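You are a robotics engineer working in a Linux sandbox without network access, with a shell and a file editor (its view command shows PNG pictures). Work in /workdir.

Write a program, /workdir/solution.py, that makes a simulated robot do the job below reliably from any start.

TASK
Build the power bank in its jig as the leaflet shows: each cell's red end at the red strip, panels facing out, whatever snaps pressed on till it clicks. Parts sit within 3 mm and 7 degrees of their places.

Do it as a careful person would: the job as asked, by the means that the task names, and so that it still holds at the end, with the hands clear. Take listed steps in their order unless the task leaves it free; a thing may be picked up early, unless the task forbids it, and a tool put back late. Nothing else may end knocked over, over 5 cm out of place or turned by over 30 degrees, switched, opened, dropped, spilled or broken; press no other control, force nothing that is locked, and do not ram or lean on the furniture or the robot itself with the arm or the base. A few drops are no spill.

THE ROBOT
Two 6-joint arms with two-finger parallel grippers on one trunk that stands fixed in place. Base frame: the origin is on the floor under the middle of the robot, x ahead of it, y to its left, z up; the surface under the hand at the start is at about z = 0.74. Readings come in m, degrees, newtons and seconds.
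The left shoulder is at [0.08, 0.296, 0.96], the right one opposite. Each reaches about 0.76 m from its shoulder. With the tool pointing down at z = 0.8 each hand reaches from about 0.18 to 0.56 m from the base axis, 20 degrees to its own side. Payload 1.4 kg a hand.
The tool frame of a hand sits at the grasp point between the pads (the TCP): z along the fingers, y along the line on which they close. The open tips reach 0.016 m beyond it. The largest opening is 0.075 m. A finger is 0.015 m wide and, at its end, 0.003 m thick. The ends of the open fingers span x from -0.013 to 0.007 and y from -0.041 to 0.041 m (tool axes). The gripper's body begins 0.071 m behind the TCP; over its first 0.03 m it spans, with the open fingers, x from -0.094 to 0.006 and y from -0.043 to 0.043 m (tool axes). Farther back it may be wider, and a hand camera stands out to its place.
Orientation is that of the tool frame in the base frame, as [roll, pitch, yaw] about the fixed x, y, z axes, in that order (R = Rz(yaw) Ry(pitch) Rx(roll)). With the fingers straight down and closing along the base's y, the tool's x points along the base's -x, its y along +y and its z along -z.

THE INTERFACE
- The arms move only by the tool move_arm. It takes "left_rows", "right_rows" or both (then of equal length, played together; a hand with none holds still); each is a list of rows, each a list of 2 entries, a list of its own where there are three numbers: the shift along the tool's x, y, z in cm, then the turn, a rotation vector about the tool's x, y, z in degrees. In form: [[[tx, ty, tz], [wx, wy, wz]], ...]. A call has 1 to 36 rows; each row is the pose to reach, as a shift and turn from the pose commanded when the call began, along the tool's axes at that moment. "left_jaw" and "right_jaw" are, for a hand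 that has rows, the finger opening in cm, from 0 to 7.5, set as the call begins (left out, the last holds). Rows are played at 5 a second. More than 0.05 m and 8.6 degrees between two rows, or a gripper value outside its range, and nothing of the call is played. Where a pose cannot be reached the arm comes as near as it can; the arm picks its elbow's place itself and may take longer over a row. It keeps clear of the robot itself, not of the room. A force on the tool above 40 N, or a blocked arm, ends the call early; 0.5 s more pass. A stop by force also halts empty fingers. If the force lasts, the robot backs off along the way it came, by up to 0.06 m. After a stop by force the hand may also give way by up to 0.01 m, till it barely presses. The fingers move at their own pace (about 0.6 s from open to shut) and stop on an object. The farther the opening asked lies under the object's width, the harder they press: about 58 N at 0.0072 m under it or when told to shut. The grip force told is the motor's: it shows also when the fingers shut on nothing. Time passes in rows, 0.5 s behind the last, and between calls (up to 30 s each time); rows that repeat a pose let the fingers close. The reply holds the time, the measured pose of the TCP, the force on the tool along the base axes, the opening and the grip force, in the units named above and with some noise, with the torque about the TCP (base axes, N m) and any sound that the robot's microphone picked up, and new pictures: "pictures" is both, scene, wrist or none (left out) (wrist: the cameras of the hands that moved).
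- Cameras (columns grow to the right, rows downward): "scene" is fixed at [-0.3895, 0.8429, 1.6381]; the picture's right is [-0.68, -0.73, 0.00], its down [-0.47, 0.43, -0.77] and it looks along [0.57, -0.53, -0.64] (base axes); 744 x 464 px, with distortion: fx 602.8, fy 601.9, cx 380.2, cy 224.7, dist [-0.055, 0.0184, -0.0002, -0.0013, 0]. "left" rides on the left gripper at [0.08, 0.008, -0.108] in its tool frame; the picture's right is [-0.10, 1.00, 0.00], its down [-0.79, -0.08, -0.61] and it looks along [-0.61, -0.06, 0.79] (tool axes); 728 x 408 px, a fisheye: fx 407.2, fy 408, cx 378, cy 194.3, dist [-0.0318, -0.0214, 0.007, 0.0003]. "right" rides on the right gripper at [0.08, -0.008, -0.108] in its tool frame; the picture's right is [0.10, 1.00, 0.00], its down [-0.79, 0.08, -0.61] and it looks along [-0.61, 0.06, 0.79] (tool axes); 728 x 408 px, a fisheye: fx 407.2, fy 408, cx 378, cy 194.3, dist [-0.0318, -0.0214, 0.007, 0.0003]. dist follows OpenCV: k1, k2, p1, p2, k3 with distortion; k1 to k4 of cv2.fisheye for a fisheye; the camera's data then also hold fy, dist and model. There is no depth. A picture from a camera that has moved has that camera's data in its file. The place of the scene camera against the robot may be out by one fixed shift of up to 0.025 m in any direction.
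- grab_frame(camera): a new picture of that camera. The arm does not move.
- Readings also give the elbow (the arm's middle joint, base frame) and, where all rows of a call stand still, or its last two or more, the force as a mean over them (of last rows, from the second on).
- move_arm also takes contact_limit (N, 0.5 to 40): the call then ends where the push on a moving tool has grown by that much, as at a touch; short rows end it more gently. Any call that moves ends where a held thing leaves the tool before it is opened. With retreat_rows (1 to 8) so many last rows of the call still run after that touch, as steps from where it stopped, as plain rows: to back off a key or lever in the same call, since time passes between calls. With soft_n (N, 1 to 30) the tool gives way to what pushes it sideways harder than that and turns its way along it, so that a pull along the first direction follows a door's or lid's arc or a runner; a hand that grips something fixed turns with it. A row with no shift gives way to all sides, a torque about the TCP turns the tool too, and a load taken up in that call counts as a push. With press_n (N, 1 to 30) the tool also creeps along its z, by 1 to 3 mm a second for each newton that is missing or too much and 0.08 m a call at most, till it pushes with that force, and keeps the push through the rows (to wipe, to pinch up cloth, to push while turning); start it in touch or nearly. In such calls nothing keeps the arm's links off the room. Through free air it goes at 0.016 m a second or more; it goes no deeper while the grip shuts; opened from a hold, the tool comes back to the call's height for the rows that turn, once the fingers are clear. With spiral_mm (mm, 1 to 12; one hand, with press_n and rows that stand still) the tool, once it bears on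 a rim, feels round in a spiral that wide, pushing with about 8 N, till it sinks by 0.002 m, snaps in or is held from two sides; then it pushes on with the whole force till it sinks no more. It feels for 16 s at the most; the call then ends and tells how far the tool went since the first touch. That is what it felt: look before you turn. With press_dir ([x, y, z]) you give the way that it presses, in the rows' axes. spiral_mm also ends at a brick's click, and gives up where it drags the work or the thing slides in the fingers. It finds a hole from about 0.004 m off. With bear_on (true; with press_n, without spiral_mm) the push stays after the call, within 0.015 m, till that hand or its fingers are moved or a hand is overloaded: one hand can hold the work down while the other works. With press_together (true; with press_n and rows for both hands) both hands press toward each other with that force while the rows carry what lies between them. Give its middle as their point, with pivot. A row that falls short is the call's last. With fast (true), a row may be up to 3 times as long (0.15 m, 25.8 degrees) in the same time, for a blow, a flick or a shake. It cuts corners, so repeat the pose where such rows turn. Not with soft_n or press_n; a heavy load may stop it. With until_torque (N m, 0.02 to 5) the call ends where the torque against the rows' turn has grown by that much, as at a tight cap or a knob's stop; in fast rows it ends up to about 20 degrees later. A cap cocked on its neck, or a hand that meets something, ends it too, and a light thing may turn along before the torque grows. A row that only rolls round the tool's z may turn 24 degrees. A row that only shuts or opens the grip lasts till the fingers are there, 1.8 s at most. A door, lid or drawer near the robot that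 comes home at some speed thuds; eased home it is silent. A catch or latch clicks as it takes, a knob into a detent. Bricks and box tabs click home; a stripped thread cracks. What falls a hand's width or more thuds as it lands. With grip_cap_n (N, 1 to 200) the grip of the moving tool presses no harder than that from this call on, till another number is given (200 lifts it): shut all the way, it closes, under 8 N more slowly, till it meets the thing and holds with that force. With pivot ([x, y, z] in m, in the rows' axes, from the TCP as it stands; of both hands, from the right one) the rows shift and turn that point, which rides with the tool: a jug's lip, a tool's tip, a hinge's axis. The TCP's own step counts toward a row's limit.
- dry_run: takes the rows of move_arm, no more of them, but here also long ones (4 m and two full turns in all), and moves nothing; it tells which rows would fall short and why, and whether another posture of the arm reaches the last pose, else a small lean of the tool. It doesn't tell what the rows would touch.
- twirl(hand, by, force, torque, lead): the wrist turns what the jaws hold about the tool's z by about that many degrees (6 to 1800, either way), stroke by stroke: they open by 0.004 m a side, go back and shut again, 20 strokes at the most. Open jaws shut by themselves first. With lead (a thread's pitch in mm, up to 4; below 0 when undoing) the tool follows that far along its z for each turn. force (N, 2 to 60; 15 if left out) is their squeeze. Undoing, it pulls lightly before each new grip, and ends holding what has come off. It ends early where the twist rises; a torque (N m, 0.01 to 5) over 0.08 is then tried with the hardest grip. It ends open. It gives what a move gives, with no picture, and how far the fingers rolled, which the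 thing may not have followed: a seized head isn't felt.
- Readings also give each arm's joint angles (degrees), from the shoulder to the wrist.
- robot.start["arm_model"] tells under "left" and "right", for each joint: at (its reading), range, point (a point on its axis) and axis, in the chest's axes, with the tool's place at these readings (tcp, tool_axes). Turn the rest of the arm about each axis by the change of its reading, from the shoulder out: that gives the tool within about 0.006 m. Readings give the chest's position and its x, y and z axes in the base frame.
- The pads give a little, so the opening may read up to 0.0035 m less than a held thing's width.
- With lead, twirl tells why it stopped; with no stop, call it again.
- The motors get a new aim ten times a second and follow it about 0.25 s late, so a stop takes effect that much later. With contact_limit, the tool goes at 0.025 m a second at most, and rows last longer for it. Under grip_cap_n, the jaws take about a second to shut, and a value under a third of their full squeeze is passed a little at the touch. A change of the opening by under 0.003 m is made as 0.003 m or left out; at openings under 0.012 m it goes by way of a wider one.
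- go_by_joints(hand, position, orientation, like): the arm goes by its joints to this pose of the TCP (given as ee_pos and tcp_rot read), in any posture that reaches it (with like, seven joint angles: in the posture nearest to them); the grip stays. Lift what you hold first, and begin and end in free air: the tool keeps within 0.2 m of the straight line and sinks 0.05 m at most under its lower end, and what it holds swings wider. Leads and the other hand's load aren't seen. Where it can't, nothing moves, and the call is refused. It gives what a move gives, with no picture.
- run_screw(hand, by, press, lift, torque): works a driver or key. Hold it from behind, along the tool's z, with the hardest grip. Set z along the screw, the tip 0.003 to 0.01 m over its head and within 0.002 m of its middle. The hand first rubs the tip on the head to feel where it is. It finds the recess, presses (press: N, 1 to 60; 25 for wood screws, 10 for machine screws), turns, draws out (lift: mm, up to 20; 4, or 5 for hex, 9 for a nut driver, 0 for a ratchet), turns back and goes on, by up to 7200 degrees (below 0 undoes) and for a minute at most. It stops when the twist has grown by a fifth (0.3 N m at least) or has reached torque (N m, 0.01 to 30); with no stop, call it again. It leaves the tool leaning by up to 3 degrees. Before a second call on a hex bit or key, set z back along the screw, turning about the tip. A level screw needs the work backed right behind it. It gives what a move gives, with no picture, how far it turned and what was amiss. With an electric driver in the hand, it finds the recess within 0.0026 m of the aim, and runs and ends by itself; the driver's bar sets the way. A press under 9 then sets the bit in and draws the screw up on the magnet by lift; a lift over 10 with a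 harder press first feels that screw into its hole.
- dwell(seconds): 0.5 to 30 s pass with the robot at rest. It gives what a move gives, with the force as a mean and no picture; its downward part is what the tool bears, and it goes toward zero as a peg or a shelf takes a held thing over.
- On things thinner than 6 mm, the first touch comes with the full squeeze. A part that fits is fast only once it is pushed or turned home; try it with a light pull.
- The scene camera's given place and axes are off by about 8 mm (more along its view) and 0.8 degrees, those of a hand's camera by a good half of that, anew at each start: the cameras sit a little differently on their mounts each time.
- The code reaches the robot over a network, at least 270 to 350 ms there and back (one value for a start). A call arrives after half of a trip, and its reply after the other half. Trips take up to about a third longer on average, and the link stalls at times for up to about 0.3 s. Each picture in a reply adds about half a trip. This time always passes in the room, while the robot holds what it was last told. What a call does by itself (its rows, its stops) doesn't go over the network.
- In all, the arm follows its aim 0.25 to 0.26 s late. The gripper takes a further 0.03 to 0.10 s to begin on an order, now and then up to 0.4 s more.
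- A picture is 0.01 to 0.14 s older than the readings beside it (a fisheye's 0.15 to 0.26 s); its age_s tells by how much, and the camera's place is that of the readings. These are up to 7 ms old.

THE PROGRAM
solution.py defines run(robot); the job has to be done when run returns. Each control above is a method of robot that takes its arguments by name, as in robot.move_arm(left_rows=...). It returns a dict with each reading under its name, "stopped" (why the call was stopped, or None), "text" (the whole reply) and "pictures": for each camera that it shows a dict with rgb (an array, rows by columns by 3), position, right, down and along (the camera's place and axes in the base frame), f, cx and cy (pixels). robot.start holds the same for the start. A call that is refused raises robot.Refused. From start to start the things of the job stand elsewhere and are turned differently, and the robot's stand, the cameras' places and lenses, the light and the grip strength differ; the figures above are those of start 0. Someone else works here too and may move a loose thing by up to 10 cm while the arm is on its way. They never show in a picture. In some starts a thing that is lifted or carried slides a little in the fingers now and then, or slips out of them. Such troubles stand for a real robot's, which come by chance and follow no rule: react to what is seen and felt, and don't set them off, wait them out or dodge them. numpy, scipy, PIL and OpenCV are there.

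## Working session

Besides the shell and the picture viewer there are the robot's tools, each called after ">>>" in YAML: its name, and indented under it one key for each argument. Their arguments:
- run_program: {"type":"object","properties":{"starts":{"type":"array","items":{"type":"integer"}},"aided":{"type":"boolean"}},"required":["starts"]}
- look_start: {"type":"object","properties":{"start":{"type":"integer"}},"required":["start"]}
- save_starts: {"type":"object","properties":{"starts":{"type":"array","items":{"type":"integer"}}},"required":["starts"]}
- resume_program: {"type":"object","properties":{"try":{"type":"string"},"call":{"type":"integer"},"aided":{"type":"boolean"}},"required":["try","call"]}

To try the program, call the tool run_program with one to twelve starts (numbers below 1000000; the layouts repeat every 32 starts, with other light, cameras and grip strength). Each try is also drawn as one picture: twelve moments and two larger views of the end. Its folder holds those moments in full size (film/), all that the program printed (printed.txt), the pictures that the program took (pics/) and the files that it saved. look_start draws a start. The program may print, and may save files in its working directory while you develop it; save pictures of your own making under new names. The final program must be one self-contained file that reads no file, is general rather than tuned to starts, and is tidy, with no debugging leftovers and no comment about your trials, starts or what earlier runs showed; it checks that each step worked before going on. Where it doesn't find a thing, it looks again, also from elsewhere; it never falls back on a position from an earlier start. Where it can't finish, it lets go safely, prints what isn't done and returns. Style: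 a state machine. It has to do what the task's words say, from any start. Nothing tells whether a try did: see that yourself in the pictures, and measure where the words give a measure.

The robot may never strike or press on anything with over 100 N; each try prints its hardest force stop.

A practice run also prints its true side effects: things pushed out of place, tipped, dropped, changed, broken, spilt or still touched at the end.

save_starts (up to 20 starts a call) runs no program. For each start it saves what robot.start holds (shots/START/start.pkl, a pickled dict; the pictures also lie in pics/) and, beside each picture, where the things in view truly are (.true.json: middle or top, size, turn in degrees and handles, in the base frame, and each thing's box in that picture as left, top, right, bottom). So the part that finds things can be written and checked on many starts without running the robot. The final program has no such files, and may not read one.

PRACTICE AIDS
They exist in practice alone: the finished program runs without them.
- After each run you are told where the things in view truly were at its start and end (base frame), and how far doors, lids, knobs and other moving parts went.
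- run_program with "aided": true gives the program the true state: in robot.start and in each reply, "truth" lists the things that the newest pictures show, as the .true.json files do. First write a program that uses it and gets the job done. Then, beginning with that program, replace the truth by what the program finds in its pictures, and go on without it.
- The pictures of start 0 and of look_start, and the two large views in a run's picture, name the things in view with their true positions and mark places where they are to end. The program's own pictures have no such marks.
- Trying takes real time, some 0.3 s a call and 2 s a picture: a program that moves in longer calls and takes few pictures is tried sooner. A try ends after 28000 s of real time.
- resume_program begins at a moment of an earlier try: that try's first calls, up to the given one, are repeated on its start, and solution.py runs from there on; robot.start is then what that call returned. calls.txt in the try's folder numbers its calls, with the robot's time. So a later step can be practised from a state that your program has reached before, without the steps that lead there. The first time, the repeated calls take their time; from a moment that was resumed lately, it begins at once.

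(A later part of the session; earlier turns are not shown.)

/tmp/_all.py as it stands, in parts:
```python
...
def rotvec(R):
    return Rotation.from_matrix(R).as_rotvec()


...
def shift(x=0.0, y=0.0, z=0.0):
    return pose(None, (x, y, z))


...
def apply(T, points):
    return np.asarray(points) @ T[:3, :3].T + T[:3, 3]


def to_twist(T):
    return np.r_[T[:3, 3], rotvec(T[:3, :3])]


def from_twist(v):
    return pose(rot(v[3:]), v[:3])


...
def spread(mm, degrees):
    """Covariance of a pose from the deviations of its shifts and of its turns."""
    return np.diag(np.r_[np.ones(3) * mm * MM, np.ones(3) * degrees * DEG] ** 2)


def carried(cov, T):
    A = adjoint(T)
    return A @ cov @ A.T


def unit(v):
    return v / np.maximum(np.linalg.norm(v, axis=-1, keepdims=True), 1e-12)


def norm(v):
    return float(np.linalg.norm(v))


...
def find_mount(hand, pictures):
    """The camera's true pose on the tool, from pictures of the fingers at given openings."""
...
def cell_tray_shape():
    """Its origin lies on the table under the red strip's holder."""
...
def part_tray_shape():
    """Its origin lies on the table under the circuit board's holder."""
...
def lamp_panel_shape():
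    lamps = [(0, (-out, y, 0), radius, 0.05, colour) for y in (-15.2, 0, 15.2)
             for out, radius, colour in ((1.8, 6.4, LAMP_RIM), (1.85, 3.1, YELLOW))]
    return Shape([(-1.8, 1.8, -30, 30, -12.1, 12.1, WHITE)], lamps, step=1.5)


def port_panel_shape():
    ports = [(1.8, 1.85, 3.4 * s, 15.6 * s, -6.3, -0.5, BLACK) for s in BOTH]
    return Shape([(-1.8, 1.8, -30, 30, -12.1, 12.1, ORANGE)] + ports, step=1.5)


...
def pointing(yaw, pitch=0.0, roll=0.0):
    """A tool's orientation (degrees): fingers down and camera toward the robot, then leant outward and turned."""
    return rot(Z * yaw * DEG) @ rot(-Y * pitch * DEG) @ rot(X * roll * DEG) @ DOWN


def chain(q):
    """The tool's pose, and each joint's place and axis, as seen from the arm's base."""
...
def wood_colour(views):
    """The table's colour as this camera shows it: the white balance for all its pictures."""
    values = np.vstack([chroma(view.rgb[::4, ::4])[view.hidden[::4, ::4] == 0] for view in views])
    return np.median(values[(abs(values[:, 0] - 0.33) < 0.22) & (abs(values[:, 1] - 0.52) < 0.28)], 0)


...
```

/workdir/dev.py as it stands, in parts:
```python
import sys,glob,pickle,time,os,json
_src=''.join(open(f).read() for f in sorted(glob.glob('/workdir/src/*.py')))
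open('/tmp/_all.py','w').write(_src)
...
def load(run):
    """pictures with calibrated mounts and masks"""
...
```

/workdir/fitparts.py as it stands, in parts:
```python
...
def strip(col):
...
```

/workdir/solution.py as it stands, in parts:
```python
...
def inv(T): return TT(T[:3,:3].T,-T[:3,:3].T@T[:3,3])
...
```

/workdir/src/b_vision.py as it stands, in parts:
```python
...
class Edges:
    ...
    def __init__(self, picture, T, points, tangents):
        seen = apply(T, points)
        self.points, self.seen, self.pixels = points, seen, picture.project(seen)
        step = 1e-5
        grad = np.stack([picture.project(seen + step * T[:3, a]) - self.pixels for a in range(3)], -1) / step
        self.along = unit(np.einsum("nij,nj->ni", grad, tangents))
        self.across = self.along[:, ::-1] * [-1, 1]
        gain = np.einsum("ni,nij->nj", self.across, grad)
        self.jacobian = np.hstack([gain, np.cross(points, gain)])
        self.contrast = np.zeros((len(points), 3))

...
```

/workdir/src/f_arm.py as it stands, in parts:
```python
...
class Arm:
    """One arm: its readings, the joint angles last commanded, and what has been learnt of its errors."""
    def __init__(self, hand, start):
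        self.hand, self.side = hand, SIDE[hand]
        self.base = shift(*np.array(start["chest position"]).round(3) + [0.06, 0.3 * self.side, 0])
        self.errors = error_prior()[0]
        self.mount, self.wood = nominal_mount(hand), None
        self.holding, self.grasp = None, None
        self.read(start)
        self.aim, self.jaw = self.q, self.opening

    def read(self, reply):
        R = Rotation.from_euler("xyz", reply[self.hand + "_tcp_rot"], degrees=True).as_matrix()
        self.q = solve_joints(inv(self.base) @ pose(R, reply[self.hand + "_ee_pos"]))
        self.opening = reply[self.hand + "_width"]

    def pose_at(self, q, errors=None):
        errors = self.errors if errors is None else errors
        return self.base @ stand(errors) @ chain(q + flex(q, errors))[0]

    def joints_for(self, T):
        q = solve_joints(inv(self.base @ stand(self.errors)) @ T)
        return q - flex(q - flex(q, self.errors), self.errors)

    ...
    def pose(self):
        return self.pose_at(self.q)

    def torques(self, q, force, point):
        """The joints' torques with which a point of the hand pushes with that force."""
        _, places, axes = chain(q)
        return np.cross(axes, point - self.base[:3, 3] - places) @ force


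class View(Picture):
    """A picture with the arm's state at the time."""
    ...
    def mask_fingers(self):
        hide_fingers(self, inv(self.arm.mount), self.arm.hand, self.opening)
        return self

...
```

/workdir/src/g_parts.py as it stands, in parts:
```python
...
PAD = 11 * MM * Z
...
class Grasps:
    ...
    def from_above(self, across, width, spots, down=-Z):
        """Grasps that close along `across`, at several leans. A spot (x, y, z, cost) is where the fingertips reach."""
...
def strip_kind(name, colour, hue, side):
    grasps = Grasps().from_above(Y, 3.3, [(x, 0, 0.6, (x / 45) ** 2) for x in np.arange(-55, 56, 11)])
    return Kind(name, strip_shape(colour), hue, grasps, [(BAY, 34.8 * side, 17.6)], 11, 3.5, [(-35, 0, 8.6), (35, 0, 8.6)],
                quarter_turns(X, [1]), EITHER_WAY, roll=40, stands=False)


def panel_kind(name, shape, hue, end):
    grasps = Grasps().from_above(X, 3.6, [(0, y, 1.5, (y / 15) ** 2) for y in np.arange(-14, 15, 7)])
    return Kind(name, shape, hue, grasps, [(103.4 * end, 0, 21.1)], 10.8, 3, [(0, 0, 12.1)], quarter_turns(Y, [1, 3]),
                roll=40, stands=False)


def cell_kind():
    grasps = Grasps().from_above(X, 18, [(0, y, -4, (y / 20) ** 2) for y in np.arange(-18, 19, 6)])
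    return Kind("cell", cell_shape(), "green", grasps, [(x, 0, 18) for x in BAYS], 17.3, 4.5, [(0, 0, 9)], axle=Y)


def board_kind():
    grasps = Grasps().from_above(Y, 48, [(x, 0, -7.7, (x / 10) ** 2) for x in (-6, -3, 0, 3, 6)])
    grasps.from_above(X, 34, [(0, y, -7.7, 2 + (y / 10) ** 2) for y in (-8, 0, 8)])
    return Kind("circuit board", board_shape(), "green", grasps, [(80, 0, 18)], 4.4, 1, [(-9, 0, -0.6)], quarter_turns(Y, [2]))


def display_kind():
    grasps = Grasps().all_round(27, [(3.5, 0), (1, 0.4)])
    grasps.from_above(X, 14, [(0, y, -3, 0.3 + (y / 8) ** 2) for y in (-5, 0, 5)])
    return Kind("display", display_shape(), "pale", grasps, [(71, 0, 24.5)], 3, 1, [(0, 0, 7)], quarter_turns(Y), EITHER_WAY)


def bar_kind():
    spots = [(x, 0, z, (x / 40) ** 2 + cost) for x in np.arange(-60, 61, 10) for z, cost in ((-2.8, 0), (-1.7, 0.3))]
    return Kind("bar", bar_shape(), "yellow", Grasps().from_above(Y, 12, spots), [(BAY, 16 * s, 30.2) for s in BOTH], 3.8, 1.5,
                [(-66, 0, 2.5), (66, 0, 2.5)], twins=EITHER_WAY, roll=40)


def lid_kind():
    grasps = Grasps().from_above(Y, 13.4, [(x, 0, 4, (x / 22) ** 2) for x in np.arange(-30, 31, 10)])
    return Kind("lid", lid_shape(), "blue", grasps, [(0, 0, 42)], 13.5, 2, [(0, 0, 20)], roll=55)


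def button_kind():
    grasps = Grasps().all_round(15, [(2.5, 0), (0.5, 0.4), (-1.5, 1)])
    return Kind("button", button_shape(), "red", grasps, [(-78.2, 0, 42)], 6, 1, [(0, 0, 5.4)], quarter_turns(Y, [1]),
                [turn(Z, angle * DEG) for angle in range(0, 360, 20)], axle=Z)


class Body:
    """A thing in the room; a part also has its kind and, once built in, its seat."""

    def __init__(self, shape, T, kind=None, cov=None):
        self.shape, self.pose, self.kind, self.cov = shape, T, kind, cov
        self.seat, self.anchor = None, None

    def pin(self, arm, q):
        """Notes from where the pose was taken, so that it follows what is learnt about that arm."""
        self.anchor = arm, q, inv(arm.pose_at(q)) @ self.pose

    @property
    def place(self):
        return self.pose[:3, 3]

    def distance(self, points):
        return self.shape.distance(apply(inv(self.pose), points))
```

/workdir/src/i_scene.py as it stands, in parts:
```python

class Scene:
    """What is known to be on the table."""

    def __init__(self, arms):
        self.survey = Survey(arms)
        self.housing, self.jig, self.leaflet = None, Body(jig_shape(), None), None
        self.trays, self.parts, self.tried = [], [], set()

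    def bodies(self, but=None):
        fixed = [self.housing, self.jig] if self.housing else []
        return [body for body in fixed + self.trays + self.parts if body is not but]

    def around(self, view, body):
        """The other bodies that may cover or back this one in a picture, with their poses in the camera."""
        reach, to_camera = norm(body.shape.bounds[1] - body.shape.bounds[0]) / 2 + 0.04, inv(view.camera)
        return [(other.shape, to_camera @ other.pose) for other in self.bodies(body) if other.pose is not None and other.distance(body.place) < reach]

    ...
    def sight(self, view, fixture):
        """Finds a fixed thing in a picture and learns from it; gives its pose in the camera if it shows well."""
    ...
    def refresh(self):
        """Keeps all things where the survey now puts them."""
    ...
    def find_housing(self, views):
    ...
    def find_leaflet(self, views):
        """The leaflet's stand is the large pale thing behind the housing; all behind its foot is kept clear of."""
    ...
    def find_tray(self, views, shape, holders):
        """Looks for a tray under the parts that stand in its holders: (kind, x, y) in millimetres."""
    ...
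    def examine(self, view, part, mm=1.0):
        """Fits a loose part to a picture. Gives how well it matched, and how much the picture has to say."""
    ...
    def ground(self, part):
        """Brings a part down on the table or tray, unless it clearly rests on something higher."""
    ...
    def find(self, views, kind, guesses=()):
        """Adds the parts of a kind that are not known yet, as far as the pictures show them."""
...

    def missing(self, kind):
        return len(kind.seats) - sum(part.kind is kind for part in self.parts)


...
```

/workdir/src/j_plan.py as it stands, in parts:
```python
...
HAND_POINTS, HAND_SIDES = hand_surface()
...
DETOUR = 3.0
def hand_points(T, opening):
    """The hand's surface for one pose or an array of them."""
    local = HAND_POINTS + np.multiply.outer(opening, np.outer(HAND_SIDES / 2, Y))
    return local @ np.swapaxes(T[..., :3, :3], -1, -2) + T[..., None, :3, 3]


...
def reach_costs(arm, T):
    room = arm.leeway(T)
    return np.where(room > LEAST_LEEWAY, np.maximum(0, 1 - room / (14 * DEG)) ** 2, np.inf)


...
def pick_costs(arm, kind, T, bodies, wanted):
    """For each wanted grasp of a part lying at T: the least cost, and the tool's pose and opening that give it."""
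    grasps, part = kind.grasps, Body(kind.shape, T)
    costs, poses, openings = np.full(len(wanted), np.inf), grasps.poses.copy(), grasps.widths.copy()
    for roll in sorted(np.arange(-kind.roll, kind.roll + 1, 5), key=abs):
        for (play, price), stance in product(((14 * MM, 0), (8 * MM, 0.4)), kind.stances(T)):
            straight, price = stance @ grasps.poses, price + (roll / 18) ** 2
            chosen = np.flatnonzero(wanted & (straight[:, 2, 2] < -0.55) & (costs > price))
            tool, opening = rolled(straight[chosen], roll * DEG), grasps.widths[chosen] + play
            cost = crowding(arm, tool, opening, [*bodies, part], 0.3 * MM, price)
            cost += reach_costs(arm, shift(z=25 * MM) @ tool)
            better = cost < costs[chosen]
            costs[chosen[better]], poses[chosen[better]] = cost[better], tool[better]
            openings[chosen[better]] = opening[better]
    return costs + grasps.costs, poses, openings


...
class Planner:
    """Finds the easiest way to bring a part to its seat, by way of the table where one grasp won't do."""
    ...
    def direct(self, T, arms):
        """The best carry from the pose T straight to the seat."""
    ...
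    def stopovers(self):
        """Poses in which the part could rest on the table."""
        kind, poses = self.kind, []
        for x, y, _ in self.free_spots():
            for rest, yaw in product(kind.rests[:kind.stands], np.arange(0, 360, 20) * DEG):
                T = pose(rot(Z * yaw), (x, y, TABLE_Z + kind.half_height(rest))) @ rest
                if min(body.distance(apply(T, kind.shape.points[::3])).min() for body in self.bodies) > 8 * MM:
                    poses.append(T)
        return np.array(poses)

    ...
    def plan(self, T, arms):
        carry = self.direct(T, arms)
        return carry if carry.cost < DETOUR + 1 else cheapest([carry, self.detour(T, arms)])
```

```bash
cd /workdir; python3 - <<'E'
s=open('/workdir/src/j_plan.py').read()
s=s.replace("product(kind.rests[:kind.stands], np","product(kind.rests if kind.stands else (), np")
s=s.replace("((14 * MM, 0), (8 * MM, 0.4))","((14 * MM, 0), (8 * MM, 0.4), (4 * MM, 1.5))")
open('/workdir/src/j_plan.py','w').write(s)
s=open('/workdir/src/g_parts.py').read()
s=s.replace('''for y in np.arange(-18, 19, 6)])
''','''for y in np.arange(-18, 19, 6)])
    grasps.from_above(Y, 65, [(0, 0, -4, 1.5)])
''')
open('/workdir/src/g_parts.py','w').write(s)
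E
cat > src/k_rig.py <<'E'


# ---------------------------------------------------------------- moving the arms

WIDE = 0.075
DITHER = 0.7 * np.array([0.3, 1, -1, 0.8, 0.4, 0.6]) * DEG


class Halted(Exception):
    """A move ended early."""


def between(A, B, count):
    """Poses along the straight way from A to B, ending with B."""
    turning = rotvec(A[:3, :3].T @ B[:3, :3])
    return [pose(A[:3, :3] @ rot(turning * s), A[:3, 3] + s * (B[:3, 3] - A[:3, 3])) for s in np.arange(1, count + 1) / count]


def strides(A, B, step):
    """How many rows the way from A to B takes."""
    twist = to_twist(inv(A) @ B)
    return int(max(norm(twist[:3]) / step, norm(twist[3:]) / (7 * DEG))) + 1


class Rig:
    """The robot's controls, in terms of paths of joint angles."""

    def __init__(self, robot):
        self.robot, self.arms, self.clicks = robot, [Arm(hand, robot.start) for hand in SIDE], 0

    def call(self, control, **arguments):
        reply = getattr(self.robot, control)(**arguments)
        for arm in self.arms:
            arm.read(reply)
        self.clicks += "click" in reply["text"]
        return reply

    def jump(self, arm, q):
        """Goes by the joints; afterwards the commanded pose is known exactly."""
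        T = arm.base @ chain(q)[0]
        angles = Rotation.from_matrix(T[:3, :3]).as_euler("xyz", degrees=True)
        reply = self.call("go_by_joints", hand=arm.hand, position=T[:3, 3].tolist(), orientation=angles.tolist(),
                          like=(np.insert(q, 2, 0) / DEG).tolist())
        arm.aim = q
        return reply

    def play(self, arm, path, jaw=None, look=False):
        """Moves through the joint angles of a path; with look, gives the hand's picture at its end."""
        steps = [arm.aim]
        for q in np.clip(path, JOINT_LOW, JOINT_HIGH):
            count = max(strides(chain(steps[-1])[0], chain(q)[0], 0.04), int(np.abs(q - steps[-1]).max() / (10 * DEG)) + 1)
            steps += list(np.linspace(steps[-1], q, count + 1)[1:])
        options = {}
        if jaw is not None:
            arm.jaw = options[arm.hand + "_jaw"] = min(max(jaw, 0.0), WIDE)
            options[arm.hand + "_jaw"] *= 100
        for first in range(1, len(steps), 36):
            origin, part = inv(chain(arm.aim)[0]), steps[first:first + 36]
            twists = [to_twist(origin @ chain(q)[0]) for q in part]
            options[arm.hand + "_rows"] = [[(t[:3] * 100).tolist(), (t[3:] / DEG).tolist()] for t in twists]
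            reply = self.call("move_arm", pictures="wrist" if look and first + 36 >= len(steps) else "none", **options)
            options, arm.aim = {}, part[-1]
            if reply["stopped"] or any("out of reach" in key for key in reply):
                self.jump(arm, arm.q.clip(JOINT_LOW, JOINT_HIGH))
                raise Halted(reply["stopped"] or "a pose is out of reach")
        return View(arm, reply["pictures"][arm.hand]).mask_fingers() if look else None

    def look(self, arm):
        return self.play(arm, [arm.aim], look=True)

    def grip(self, arm, jaw):
        self.play(arm, [arm.aim], jaw)

    def line(self, arm, T, step=0.02):
        """The path straight from the commanded pose to T."""
        start = arm.pose_at(arm.aim)
        return [arm.joints_for(A) for A in between(start, T, strides(start, T, step))]

    def raised(self, arm, q, floor):
        """Joint angles at which the hand and what it holds are lifted clear of the floor."""
        T = arm.pose_at(q)
        lowest = hand_points(T, arm.opening)[:, 2].min()
        if arm.holding:
            lowest = min(lowest, apply(T @ inv(arm.grasp), arm.holding.shape.corners)[:, 2].min())
        return arm.joints_for(shift(z=floor - lowest) @ T).clip(JOINT_LOW, JOINT_HIGH) if lowest < floor else q

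    def route(self, arm, T, floor):
        """The path that rises clear of the floor, crosses over by the joints and comes down to T."""
        end = arm.joints_for(T)
        up, over = self.raised(arm, arm.aim, floor), self.raised(arm, end, floor)
        across = np.linspace(up, over, strides(chain(up)[0], chain(over)[0], 0.03) + 1)[1:]
        down = between(arm.pose_at(over), T, strides(arm.pose_at(over), T, 0.015))
        return (self.line(arm, arm.pose_at(up)) + [self.raised(arm, q, floor) for q in across] +
                [arm.joints_for(A) for A in down])

    @staticmethod
    def shaken(path, calm=2):
        """A path with a small to and fro of the joints laid over it, which eases their friction."""
        return [q + DITHER * (-1) ** i for i, q in enumerate(path)] + [path[-1]] * calm

    def settle(self, arm, T, points, tolerance, step=2 * MM, tries=5):
        """Goes straight to T and corrects for friction till the points (in the tool's axes) are where they should be."""
        goal = arm.joints_for(T)
        path = self.line(arm, arm.pose_at(goal + arm.bias), step)
        for _ in range(tries):
            self.play(arm, self.shaken(path + [goal + arm.bias] * 3, 1))
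            miss = apply(arm.pose, points) - apply(T, points)
            if (np.abs(miss) * [1, 1, 0.4]).max() < tolerance:
                break
            arm.bias, path = (arm.bias + goal - arm.q).clip(-1.2 * DEG, 1.2 * DEG), []
        return miss

    def push(self, arm, point, force, rest):
        """Pushes with a point of the hand, slowly up to that force and back; gives the pose that it got to."""
        strain = arm.torques(rest, force, point) / STIFFNESS
        self.play(arm, [rest + strain * s for s in np.r_[np.linspace(0.15, 1, 8), 1]])
        return arm.pose
E
python3 - <<'E'
s=open('/workdir/src/f_arm.py').read()
s=s.replace("self.aim, self.jaw = self.q, self.opening","self.aim, self.bias, self.jaw = self.q, np.zeros(6), self.opening")
open('/workdir/src/f_arm.py','w').write(s)
s=open('/workdir/src/i_scene.py').read()
s=s.replace('''    def missing(self, kind):''','''    def take_stock(self, views, kinds):
        """Finds the parts that are still missing, and the trays that some of them come in."""
        for name in "lid", "bar", "cell", "red strip", "black strip", "port panel":
            if self.missing(kinds[name]):
                self.find(views, kinds[name])
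        for shape, holders in self.tray_kinds[:]:
            tray = self.find_tray(views, shape, [(kinds[name], x, y) for name, x, y, _ in holders])
            if tray:
                self.tray_kinds.remove((shape, holders))
                for name, *place in holders:
                    if self.missing(kinds[name]):
                        self.find(views, kinds[name], [tray.pose @ shift(*np.array(place) * MM)])
        for kind in kinds.values():
            if self.missing(kind):
                self.find(views, kind)
        for part in self.parts:
            if part.seat is None:
                self.ground(part)

    def missing(self, kind):''')
s=s.replace('''        self.trays, self.parts, self.tried = [], [], set()''','''        self.trays, self.parts, self.tried = [], [], set()
        self.tray_kinds = [(cell_tray_shape(), CELL_TRAY_HOLDS), (part_tray_shape(), PART_TRAY_HOLDS)]''')
s=s.replace('''

class Scene:''','''

CELL_TRAY_HOLDS = [("red strip", 0, 0, 17), ("black strip", 0, -46, 17)]
PART_TRAY_HOLDS = [("bar", 5, 75, 18.3), ("bar", 5, 123, 18.3), ("port panel", -65, 0, 20.3), ("circuit board", 0, 0, 20.7),
                   ("lamp panel", -115, 0, 20.3)]


class Scene:''')
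open('/workdir/src/i_scene.py','w').write(s)
s=open('/workdir/src/g_parts.py').read()
s=s.replace('''class Body:''','''def kinds_in_order():
    """The kinds of parts by name, in the order of the leaflet."""
    kinds = [strip_kind("red strip", RED, "red", 1), strip_kind("black strip", BLACK, "black", -1), cell_kind(), board_kind(),
             display_kind(), panel_kind("lamp panel", lamp_panel_shape(), "pale", -1),
             panel_kind("port panel", port_panel_shape(), "orange", 1), bar_kind(), lid_kind(), button_kind()]
    return {kind.name: kind for kind in kinds}


class Body:''')
open('/workdir/src/g_parts.py','w').write(s)
E
cat > src/m_job.py <<'E'


# ---------------------------------------------------------------- the job

# Where each hand looks from: x, distance from the middle line, z, turn outward, lean, opening.
LOOKOUTS = [(0.27, 0.39, 0.97, 24, -5, WIDE), (0.24, 0.26, 0.95, -10, -20, 0.045), (0.36, 0.18, 0.97, -10, -3, 0),
            (0.44, 0.18, 0.93, -3, 25, 0), (0.40, 0.50, 0.95, -20, 8, 0)]


def lookout(arm, x, y, z, yaw, pitch, _=0):
    return pose(pointing(yaw * arm.side, pitch), (x, y * arm.side, z))


def parking(arm):
    return lookout(arm, 0.22, 0.52, 0.97, 35, 0)


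class Job:
    """The state machine: each state is a method that gives the next one."""

    def __init__(self, robot):
        self.rig, self.kinds = Rig(robot), kinds_in_order()
        self.scene = Scene(self.rig.arms)
        self.todo = [(kind, seat) for kind in self.kinds.values() for seat in kind.seats]
        self.active = self.part = self.carry = self.seat = None

    def run(self, state):
        while state:
            try:
                state = state()
            except Halted as reason:
                print("stopped:", reason)
                return

    @property
    def arm(self):
        return self.carry.arm

    @property
    def floor(self):
        return max(apply(body.pose, body.shape.corners)[:, 2].max() for body in self.scene.bodies()
                   if not any(body is arm.holding for arm in self.rig.arms)) + 15 * MM

    def travel(self, arm, T, jaw=None, look=False):
        if self.active not in (None, arm):
            self.rig.play(self.active, self.rig.route(self.active, parking(self.active), self.floor + 0.03))
        self.active, arm.bias = arm, np.zeros(6)
        path = self.rig.route(arm, T, self.floor)
        return self.rig.play(arm, path[:-1] + self.rig.shaken(path[-1:] * 4), jaw, look)

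    def overview(self):
        rig, views = self.rig, []
        for arm in sorted(rig.arms, key=lambda arm: -abs(arm.pose[1, 3])):
            rig.jump(arm, arm.joints_for(parking(arm)))
        for arm in rig.arms:
            own = [rig.play(arm, rig.line(arm, lookout(arm, *spot), 0.035) + [arm.joints_for(lookout(arm, *spot))] * 2,
                            spot[5], True) for spot in LOOKOUTS]
            rig.play(arm, rig.line(arm, parking(arm), 0.035))
            for view in own:
                view.hidden[:] = 0
            arm.mount = find_mount(arm.hand, [(view, view.opening) for view in own[:2]])[0]
            arm.wood = wood_colour([view.mask_fingers() for view in own])
            views += own
        self.scene.find_housing(views)
        self.scene.find_leaflet(views)
        self.scene.take_stock(views, self.kinds)
        return self.choose

    def choose(self):
        if not self.todo:
            return self.finish
        kind, self.seat = self.todo[0]
        options = []
        for part in self.scene.parts:
            if part.kind is kind and part.seat is None:
                planner = Planner(self.scene, part, self.seat)
                options.append((planner.direct(part.pose, self.rig.arms), planner))
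        if not options:
            print("missing", kind.name)
            self.todo.pop(0)
            return self.choose
        if min(carry.cost for carry, _ in options) > DETOUR + 1:
            options = [(planner.plan(planner.part.pose, self.rig.arms), planner) for _, planner in options]
        self.carry, planner = min(options, key=lambda option: option[0].cost)
        self.part = planner.part
        if not np.isfinite(self.carry.cost):
            print("no way to take", kind.name)
            self.todo.pop(0)
            return self.choose
        return self.inspect

    def hover(self, T, height):
        """A pose from which the hand comes straight down on T, or along its fingers where it leans sideways."""
        way = unit(Z - T[2, 1] * T[:3, 1])
        return shift(*way * height) @ T

    def sight_fixtures(self, view):
        return {fixture: self.scene.sight(view, fixture) for fixture in self.scene.survey.fixtures
                if fixture.distance(self.arm.pose[:3, 3]) < 0.12}

    def inspect(self):
        arm, part, scene = self.arm, self.part, self.scene
        for _ in range(3):
            planned = self.carry.pick
            view = self.travel(arm, self.hover(planned, 45 * MM), WIDE, True)
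            self.sight_fixtures(view)
            match = scene.examine(view, part, 2)[0]
            scene.ground(part)
            for other in scene.parts:
                if other is not part and other.seat is None and other.distance(part.place) < 0.05:
                    scene.examine(view, other, 2)
            self.carry = Planner(scene, part, self.seat).plan(part.pose, [arm])
            moved = to_twist(inv(planned) @ self.carry.pick)
            if norm(moved[:3]) < 0.02 and norm(moved[3:]) < 16 * DEG:
                break
        return self.take

    def take(self):
        rig, arm, part, carry = self.rig, self.arm, self.part, self.carry
        grasps = part.kind.grasps
        above = self.hover(carry.pick, 24 * MM)
        rig.play(arm, [arm.aim] * 2 + rig.line(arm, above, 0.01), carry.opening)
        rig.settle(arm, carry.pick, PAD[None], 0.8 * MM, 3 * MM, 3)
        miss = to_twist(inv(carry.pick) @ arm.pose)
        rig.grip(arm, 0)
        arm.holding, part.anchor = part, None
        arm.grasp = grasps.poses[carry.index] @ from_twist(miss * [1, 0, 1, 0, 1, 0])
        arm.grasp_cov = carried(spread([2, 0.5, 1.2], [0.7, 1.5, 0.7]), arm.grasp)
        rig.play(arm, rig.line(arm, self.hover(arm.pose, 24 * MM), 4 * MM))
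        return self.bring if carry.final else self.put_down

    def put_down(self):
        rig, arm, part = self.rig, self.arm, self.part
        tool = self.carry.goal @ arm.grasp
        self.travel(arm, shift(z=15 * MM) @ tool)
        rig.settle(arm, shift(z=-1 * MM) @ tool, PAD[None], 1.5 * MM, tries=1)
        part.pose, part.cov = arm.pose @ inv(arm.grasp), spread(2, 4)
        part.pin(arm, arm.q)
        self.release(8 * MM)
        return self.choose

    def release(self, play):
        rig, arm = self.rig, self.arm
        rig.grip(arm, self.part.kind.grasps.widths[self.carry.index] + play)
        arm.holding = None
        rig.play(arm, rig.line(arm, shift(z=22 * MM) @ arm.pose, 5 * MM))

    def measure(self, view):
        """Fits the housing and the held part to one picture; gives the housing's pose as this arm meets it."""
        arm, part, scene = self.arm, self.part, self.scene
        part.pose = arm.pose @ inv(arm.grasp)
        housing = scene.sight(view, scene.housing)
        part.pose = arm.pose @ inv(arm.grasp)
        fit = fit_shape(view, part.shape, inv(arm.grasp @ arm.mount), arm.grasp_cov, view.up, scene.around(view, part))
        if fit.score > 0.35:
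            arm.grasp = inv(arm.mount @ fit.T)
        return view.camera @ housing.T if housing else scene.housing.pose

    def bring(self):
        rig, arm, part, kind = self.rig, self.arm, self.part, self.part.kind
        goal = inv(self.scene.housing.pose) @ self.carry.goal
        frame = self.measure(self.travel(arm, shift(z=kind.entry + 14 * MM) @ self.carry.goal @ arm.grasp, look=True))
        for height in kind.entry + 5 * MM, kind.entry + 2.5 * MM:
            points = apply(inv(arm.grasp), part.shape.corners)
            rig.settle(arm, frame @ shift(z=height) @ goal @ arm.grasp, points, 0.3 * MM)
            frame = self.measure(rig.look(arm))
        self.frame, self.goal = frame, goal
        return self.insert

    def error(self):
        return to_twist(inv(self.frame @ self.seat) @ self.arm.pose @ inv(self.arm.grasp) @ inv(self.goal) @ self.seat)

    def insert(self):
        rig, arm, part, kind = self.rig, self.arm, self.part, self.part.kind
        points = apply(inv(arm.grasp), part.shape.corners)
        rig.settle(arm, self.frame @ shift(z=kind.entry + 1.5 * MM) @ self.goal @ arm.grasp, points, 0.25 * MM)
        rig.settle(arm, self.frame @ shift(z=kind.drop - 1 * MM) @ self.goal @ arm.grasp, points, 1, 1 * MM, 1)
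        self.frame = self.measure(rig.look(arm))
        self.release(3.5 * MM)
        part.seat = self.seat
        self.scene.refresh()
        self.todo.pop(0)
        return self.press

    def press(self):
        rig, arm, kind = self.rig, self.arm, self.part.kind
        for spot in kind.presses:
            point = apply(self.frame @ self.seat, spot)
            options = np.array([pose(pointing(yaw, pitch)) for yaw in range(-90, 91, 30) for pitch in range(0, 36, 5)])
            tips = np.array([HAND_POINTS[(HAND_POINTS @ T[2, :3]).argmin()] * [1, 0, 1] for T in options])
            options[:, :3, 3] = point - np.einsum("nij,nj->ni", options[:, :3, :3], tips)
            costs = reach_costs(arm, options) + 5 * (1 + options[:, 2, 2]) + 0.2 * abs(options[:, 1, 0])
            T = options[costs.argmin()]
            self.travel(arm, shift(z=10 * MM) @ T, 0)
            rig.settle(arm, shift(z=0 * MM) @ T, PAD[None], 1, tries=1)
            rest = arm.q
            for force in 12, 30:
                rig.push(arm, point, -force * Z, rest)
            rig.play(arm, list(np.linspace(arm.aim, arm.q, 5)) + rig.line(arm, shift(z=25 * MM) @ T)[-1:])
        return self.check

    def check(self):
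        arm = self.arm
        view = self.travel(arm, shift(z=50 * MM) @ self.frame @ self.goal @ arm.grasp, WIDE, True)
        return self.choose

    def finish(self):
        if self.active:
            self.rig.play(self.active, self.rig.route(self.active, parking(self.active), self.floor + 0.03))


def run(robot):
    job = Job(robot)
    job.run(job.overview)
E
cat > tail.py <<'E'


# ================= development shim
import pickle as _pk, time as _time, os as _os, io as _io, sys as _sys
np.set_printoptions(precision=3, suppress=True, linewidth=170)
_U=np.r_[[1e3]*3,[1/DEG]*3]
_KNOWN=('ee_pos','tcp_rot','contact_force','ft_torque','width','gripper_force','joint angles','elbow','mean force','chest','joints allow','stops so far')
_TN={'lid':'power bank lid','bar':'yellow cell bar','cell':'green cell','red strip':'red contact strip','black strip':'black contact strip','port panel':'orange port panel','circuit board':'green circuit board','lamp panel':'white lamp panel','display':'charge display','button':'red lamp button'}
class _Dev:
    n=0; log=None; lines=[]; truth=[]; job=None; last=None
def _say(*a):
    _Dev.lines.append(f'[{_Dev.n}] '+' '.join(map(str,a)))
    with open('trace.txt','a') as f: f.write(_Dev.lines[-1]+'\n')
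def _v(x,d=1): return ' '.join(f'{v:.{d}f}' for v in np.ravel(x))
class _Robot:
    def __init__(s,robot): s._r=robot; s.start=robot.start; s.Refused=robot.Refused; _Dev.log=[]
    def __getattr__(s,name):
        def f(**k):
            r=getattr(s._r,name)(**k); _Dev.n+=1; _Dev.last=r
            _Dev.log.append((name,k,{**r,'pictures':{c:{a:b for a,b in p.items() if a!='rgb'} for c,p in (r.get('pictures') or {}).items()}}))
            if r.get('truth'): _Dev.truth=r['truth']
            x=[l for l in r['text'].split('\n') if not l.startswith('t:') and not any(w in l.split(':')[0] for w in _KNOWN) and 'picture' not in l and l.strip()]
            if x: _say('   !!',' / '.join(x)[:300])
            return r
        return f
class _P(_pk.Pickler):
    def persistent_id(s,o):
        if isinstance(o,_Robot): return ('robot',)
        if isinstance(o,Kind): return ('kind',o.name)
        if isinstance(o,type) and globals().get(o.__name__) is o and o.__module__==Job.__module__: return ('cls',o.__name__)
        if isinstance(o,View): return ('none',)
    def reducer_override(s,o):
        if type(o).__module__==Job.__module__ and not isinstance(o,type) and not callable(o): return (_os.path.basename.__call__ and __import__('copyreg').__newobj__ and __import__('copyreg')._reconstructor,(type(o),object,None),o.__dict__)
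        return NotImplemented
class _UP(_pk.Unpickler):
    def persistent_load(s,p):
        return s.robot if p[0]=='robot' else s.kinds[p[1]] if p[0]=='kind' else globals()[p[1]] if p[0]=='cls' else None
def _dump(job,state):
    _os.makedirs('st',exist_ok=True)
    with open(f'st/{_Dev.n:04d}_{state}.pkl','wb') as f: _P(f).dump(job)
def _load(path,robot=None):
    u=_UP(open(path,'rb')); u.robot=robot; u.kinds=kinds_in_order(); return u.load()
def _true(part):
    c=[t for t in _Dev.truth if t['name']==_TN[part.kind.name]]
    if not c: return ''
    t=min(c,key=lambda t:norm(part.place-t['centre']))
    return f"true {_v(np.array(t['centre'])*1e3,0)} y{t['yaw']:.0f} t{t['tilt']} (est {_v(part.place*1e3)})"
def _wrap(cls,name,after):
    old=getattr(cls,name,None)
    if old is None: return
    def new(self,*a,**k):
        r=old(self,*a,**k); after(self,r,*a,**k); return r
    new.__name__=name; setattr(cls,name,new)
def _state(name):
    old=getattr(Job,name)
    def new(self):
        _dump(self,name); t=_time.process_time(); r=old(self); _report(self,name,r,_time.process_time()-t); return r
    new.__name__=name; setattr(Job,name,new)
exec(open('/workdir/trace.py').read()) if False else None
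#TRACE
def run(robot):
    rb=_Robot(robot)
    try:
        if _RESUME:
            job=_load(_RESUME,rb); _Dev.n=int(_os.path.basename(_RESUME)[:4]); state=getattr(job,_os.path.basename(_RESUME)[5:-4])
        else:
            job=Job(rb); state=job.overview
        _Dev.job=job; _setup(job); job.run(state)
    finally:
        _pk.dump(_Dev.log,open('log.pkl','wb'))
E
sed -i '/^exec(open/d' tail.py
cat > trace.py <<'E'
def _report(job,name,nxt,dt):
    c=job.carry
    if name=='overview': _say('overview',_v(job.scene.housing.place*1e3),'trays',len(job.scene.trays),'missing',[k.name for k in job.kinds.values() if job.scene.missing(k)],f'{dt:.0f}s')
    elif name in('choose','inspect') and c and c.arm and nxt and nxt.__name__!='finish':
        G=job.part.kind.grasps.poses[c.index]
        _say(name.upper() if name=='choose' else name,job.part.kind.name,c.arm.hand,f'cost {c.cost:.1f}','final' if c.final else 'DETOUR','roll',round(np.arcsin(c.pick[2,1])/DEG),'pitch',round(np.arcsin(-c.pick[2,0])/DEG),'at',_v(G[:3,3]*1e3,0),'open',_v(c.opening*1e3),_true(job.part) if name=='inspect' else '',f'{dt:.0f}s')
    elif name in('check',): _say(name,_true(job.part))
_wrap(Rig,'settle',lambda s,r,arm,T,*a,**k:_say('  settle max',_v(np.abs(r).max(0)*1e3),'mean',_v(r.mean(0)*1e3)))
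_wrap(Rig,'grip',lambda s,r,arm,jaw:_say('  grip',_v(jaw*1e3),'->',_v(arm.opening*1e3),'F',_Dev.last[arm.hand+'_gripper_force']))
_wrap(Rig,'push',lambda s,r,arm,point,force,rest:_say('  push',_v(force),'moved',_v((r[:3,3]-arm.pose_at(rest)[:3,3])*1e3),'F',_Dev.last[arm.hand+'_contact_force']))
_wrap(Scene,'examine',lambda s,r,view,part,mm=1:_Dev.job.part is part and _say('  examine',_v(r,2)))
_fs=fit_shape
def fit_shape(picture,shape,prior,cov,*a,**k):
    f=_fs(picture,shape,prior,cov,*a,**k); j=_Dev.job
    if j and j.carry and _sys._getframe(1).f_code.co_name in('measure','sight'):
        _say('    fit','housing' if shape is j.scene.housing.shape else 'part' if shape is j.part.shape else 'tray',f'{f.score:.2f} n{f.count} d',_v(to_twist(inv(prior)@f.T)*_U))
    return f
def _meas(j,frame,view):
    e=to_twist(inv(frame@j.seat)@j.arm.pose@inv(j.arm.grasp)@inv(inv(j.scene.housing.pose)@j.carry.goal)@j.seat)
    _say('  measure err',_v(e*_U),_true(j.part))
_wrap(Job,'measure',_meas)
for _n in 'overview choose inspect take put_down bring insert press check finish'.split(): _state(_n)
def _setup(job):
    if _STOP: job.todo=job.todo[:_STOP]
E
cat > build.py <<'E'
import sys,glob
a=dict(x.split('=') for x in sys.argv[1:])
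s=''.join(open(f).read() for f in sorted(glob.glob('/workdir/src/*.py')))
if 'final' not in a:
    r=a.get('resume'); r=r and glob.glob(f'/workdir/runs/{r}*.pkl')[0]
    s+=open('/workdir/tail.py').read().replace('#TRACE',f"_RESUME={r!r}; _STOP={a.get('stop',0)}\n"+open('/workdir/trace.py').read()+(open(a['extra']).read() if 'extra' in a else ''))
    if r: print(r)
open('/workdir/solution.py','w').write(s); compile(s,'solution.py','exec')
E
python3 build.py stop=4
```

```text
(no output)
```

>>> run_program:
  starts: [18]
  aided: true

```text
start 18: the program ran to its end; ended at 413 s after 161 calls; force stops 0; side effects: none; picture: runs/010_start18/film.png
truly, at the start (base frame, m): black contact strip middle [0.495, 0.296, 0.757], turned -89.0 degrees; red contact strip middle [0.541, 0.297, 0.757], turned -89.0 degrees; white lamp panel middle [0.409, -0.201, 0.76], turned -93.0 degrees; orange port panel middle [0.406, -0.251, 0.76], turned -93.0 degrees; green circuit board middle [0.403, -0.316, 0.761], turned -93.0 degrees; green cell middle [0.34, 0.537, 0.749], turned -152.0 degrees; green cell middle [0.205, 0.276, 0.749], turned -83.0 degrees; green cell middle [0.384, 0.293, 0.757], turned -90.0 degrees; green cell middle [0.39, 0.269, 0.758], turned 91.0 degrees; green cell middle [0.215, 0.134, 0.749], turned -133.0 degrees; green cell middle [0.383, 0.17, 0.757], turned 100.0 degrees; charge display middle [0.593, -0.309, 0.747], turned 149.0 degrees; yellow cell bar middle [0.477, -0.325, 0.758], turned -93.0 degrees; yellow cell bar middle [0.525, -0.327, 0.758], turned -93.0 degrees; power bank lid middle [0.538, 0.01, 0.762], turned -90.0 degrees; red lamp button middle [0.323, -0.359, 0.745], turned -1.0 degrees
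truly, at the end (base frame, m): black contact strip middle [0.386, 0.008, 0.758], turned -90.0 degrees; red contact strip middle [0.456, 0.008, 0.758], turned -90.0 degrees; white lamp panel middle [0.409, -0.201, 0.76], turned -93.0 degrees; orange port panel middle [0.406, -0.251, 0.76], turned -93.0 degrees; green circuit board middle [0.403, -0.316, 0.761], turned -93.0 degrees; green cell middle [0.421, 0.063, 0.758], turned -90.0 degrees; green cell middle [0.384, 0.293, 0.757], turned -90.0 degrees; green cell middle [0.39, 0.269, 0.758], turned 86.0 degrees; green cell middle [0.421, 0.041, 0.758], turned -90.0 degrees; green cell middle [0.383, 0.17, 0.757], turned 100.0 degrees; charge display middle [0.593, -0.309, 0.747], turned 149.0 degrees; yellow cell bar middle [0.477, -0.325, 0.758], turned -93.0 degrees; yellow cell bar middle [0.525, -0.327, 0.758], turned -93.0 degrees; power bank lid middle [0.538, 0.01, 0.762], turned -90.0 degrees; red lamp button middle [0.323, -0.359, 0.745], turned -1.0 degrees; kit board middle [0.456, -0.324, 0.748], turned -93.0 degrees
```

```bash
cd /workdir && ls && ls runs | tail -5 && ls runs/010_start18 && wc -l runs/010_start18/trace.txt && wc -l src/*.py tail.py trace.py build.py
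```

```text
build.py
cover.py
crops.py
dev.py
ex
fh2.py
finger.pkl
fitfinger.py
fithousing.py
fitparts.py
fittray.py
hviews.pkl
hviews2.pkl
kcal.py
kin0.py
mont.py
ortho.py
pics
runs
shots
solution.py
src
start0
t.py
t2.py
tail.py
tfind.py
tplan.py
tr.py
trace.py
treach.py
tri.py
v
vis0.py
009_start24
009_start30
009_start6
009_start9
010_start18
calls.txt
film
film.png
log.pkl
pics
printed.txt
solution.py
st
trace.txt
116 runs/010_start18/trace.txt
   97 src/a_geom.py
  303 src/b_vision.py
   71 src/c_hand.py
  107 src/d_models.py
   59 src/e_kinematics.py
  169 src/f_arm.py
  153 src/g_parts.py
  147 src/h_find.py
  221 src/i_scene.py
  195 src/j_plan.py
  117 src/k_rig.py
  214 src/m_job.py
   69 tail.py
   24 trace.py
    8 build.py
 1954 total
```

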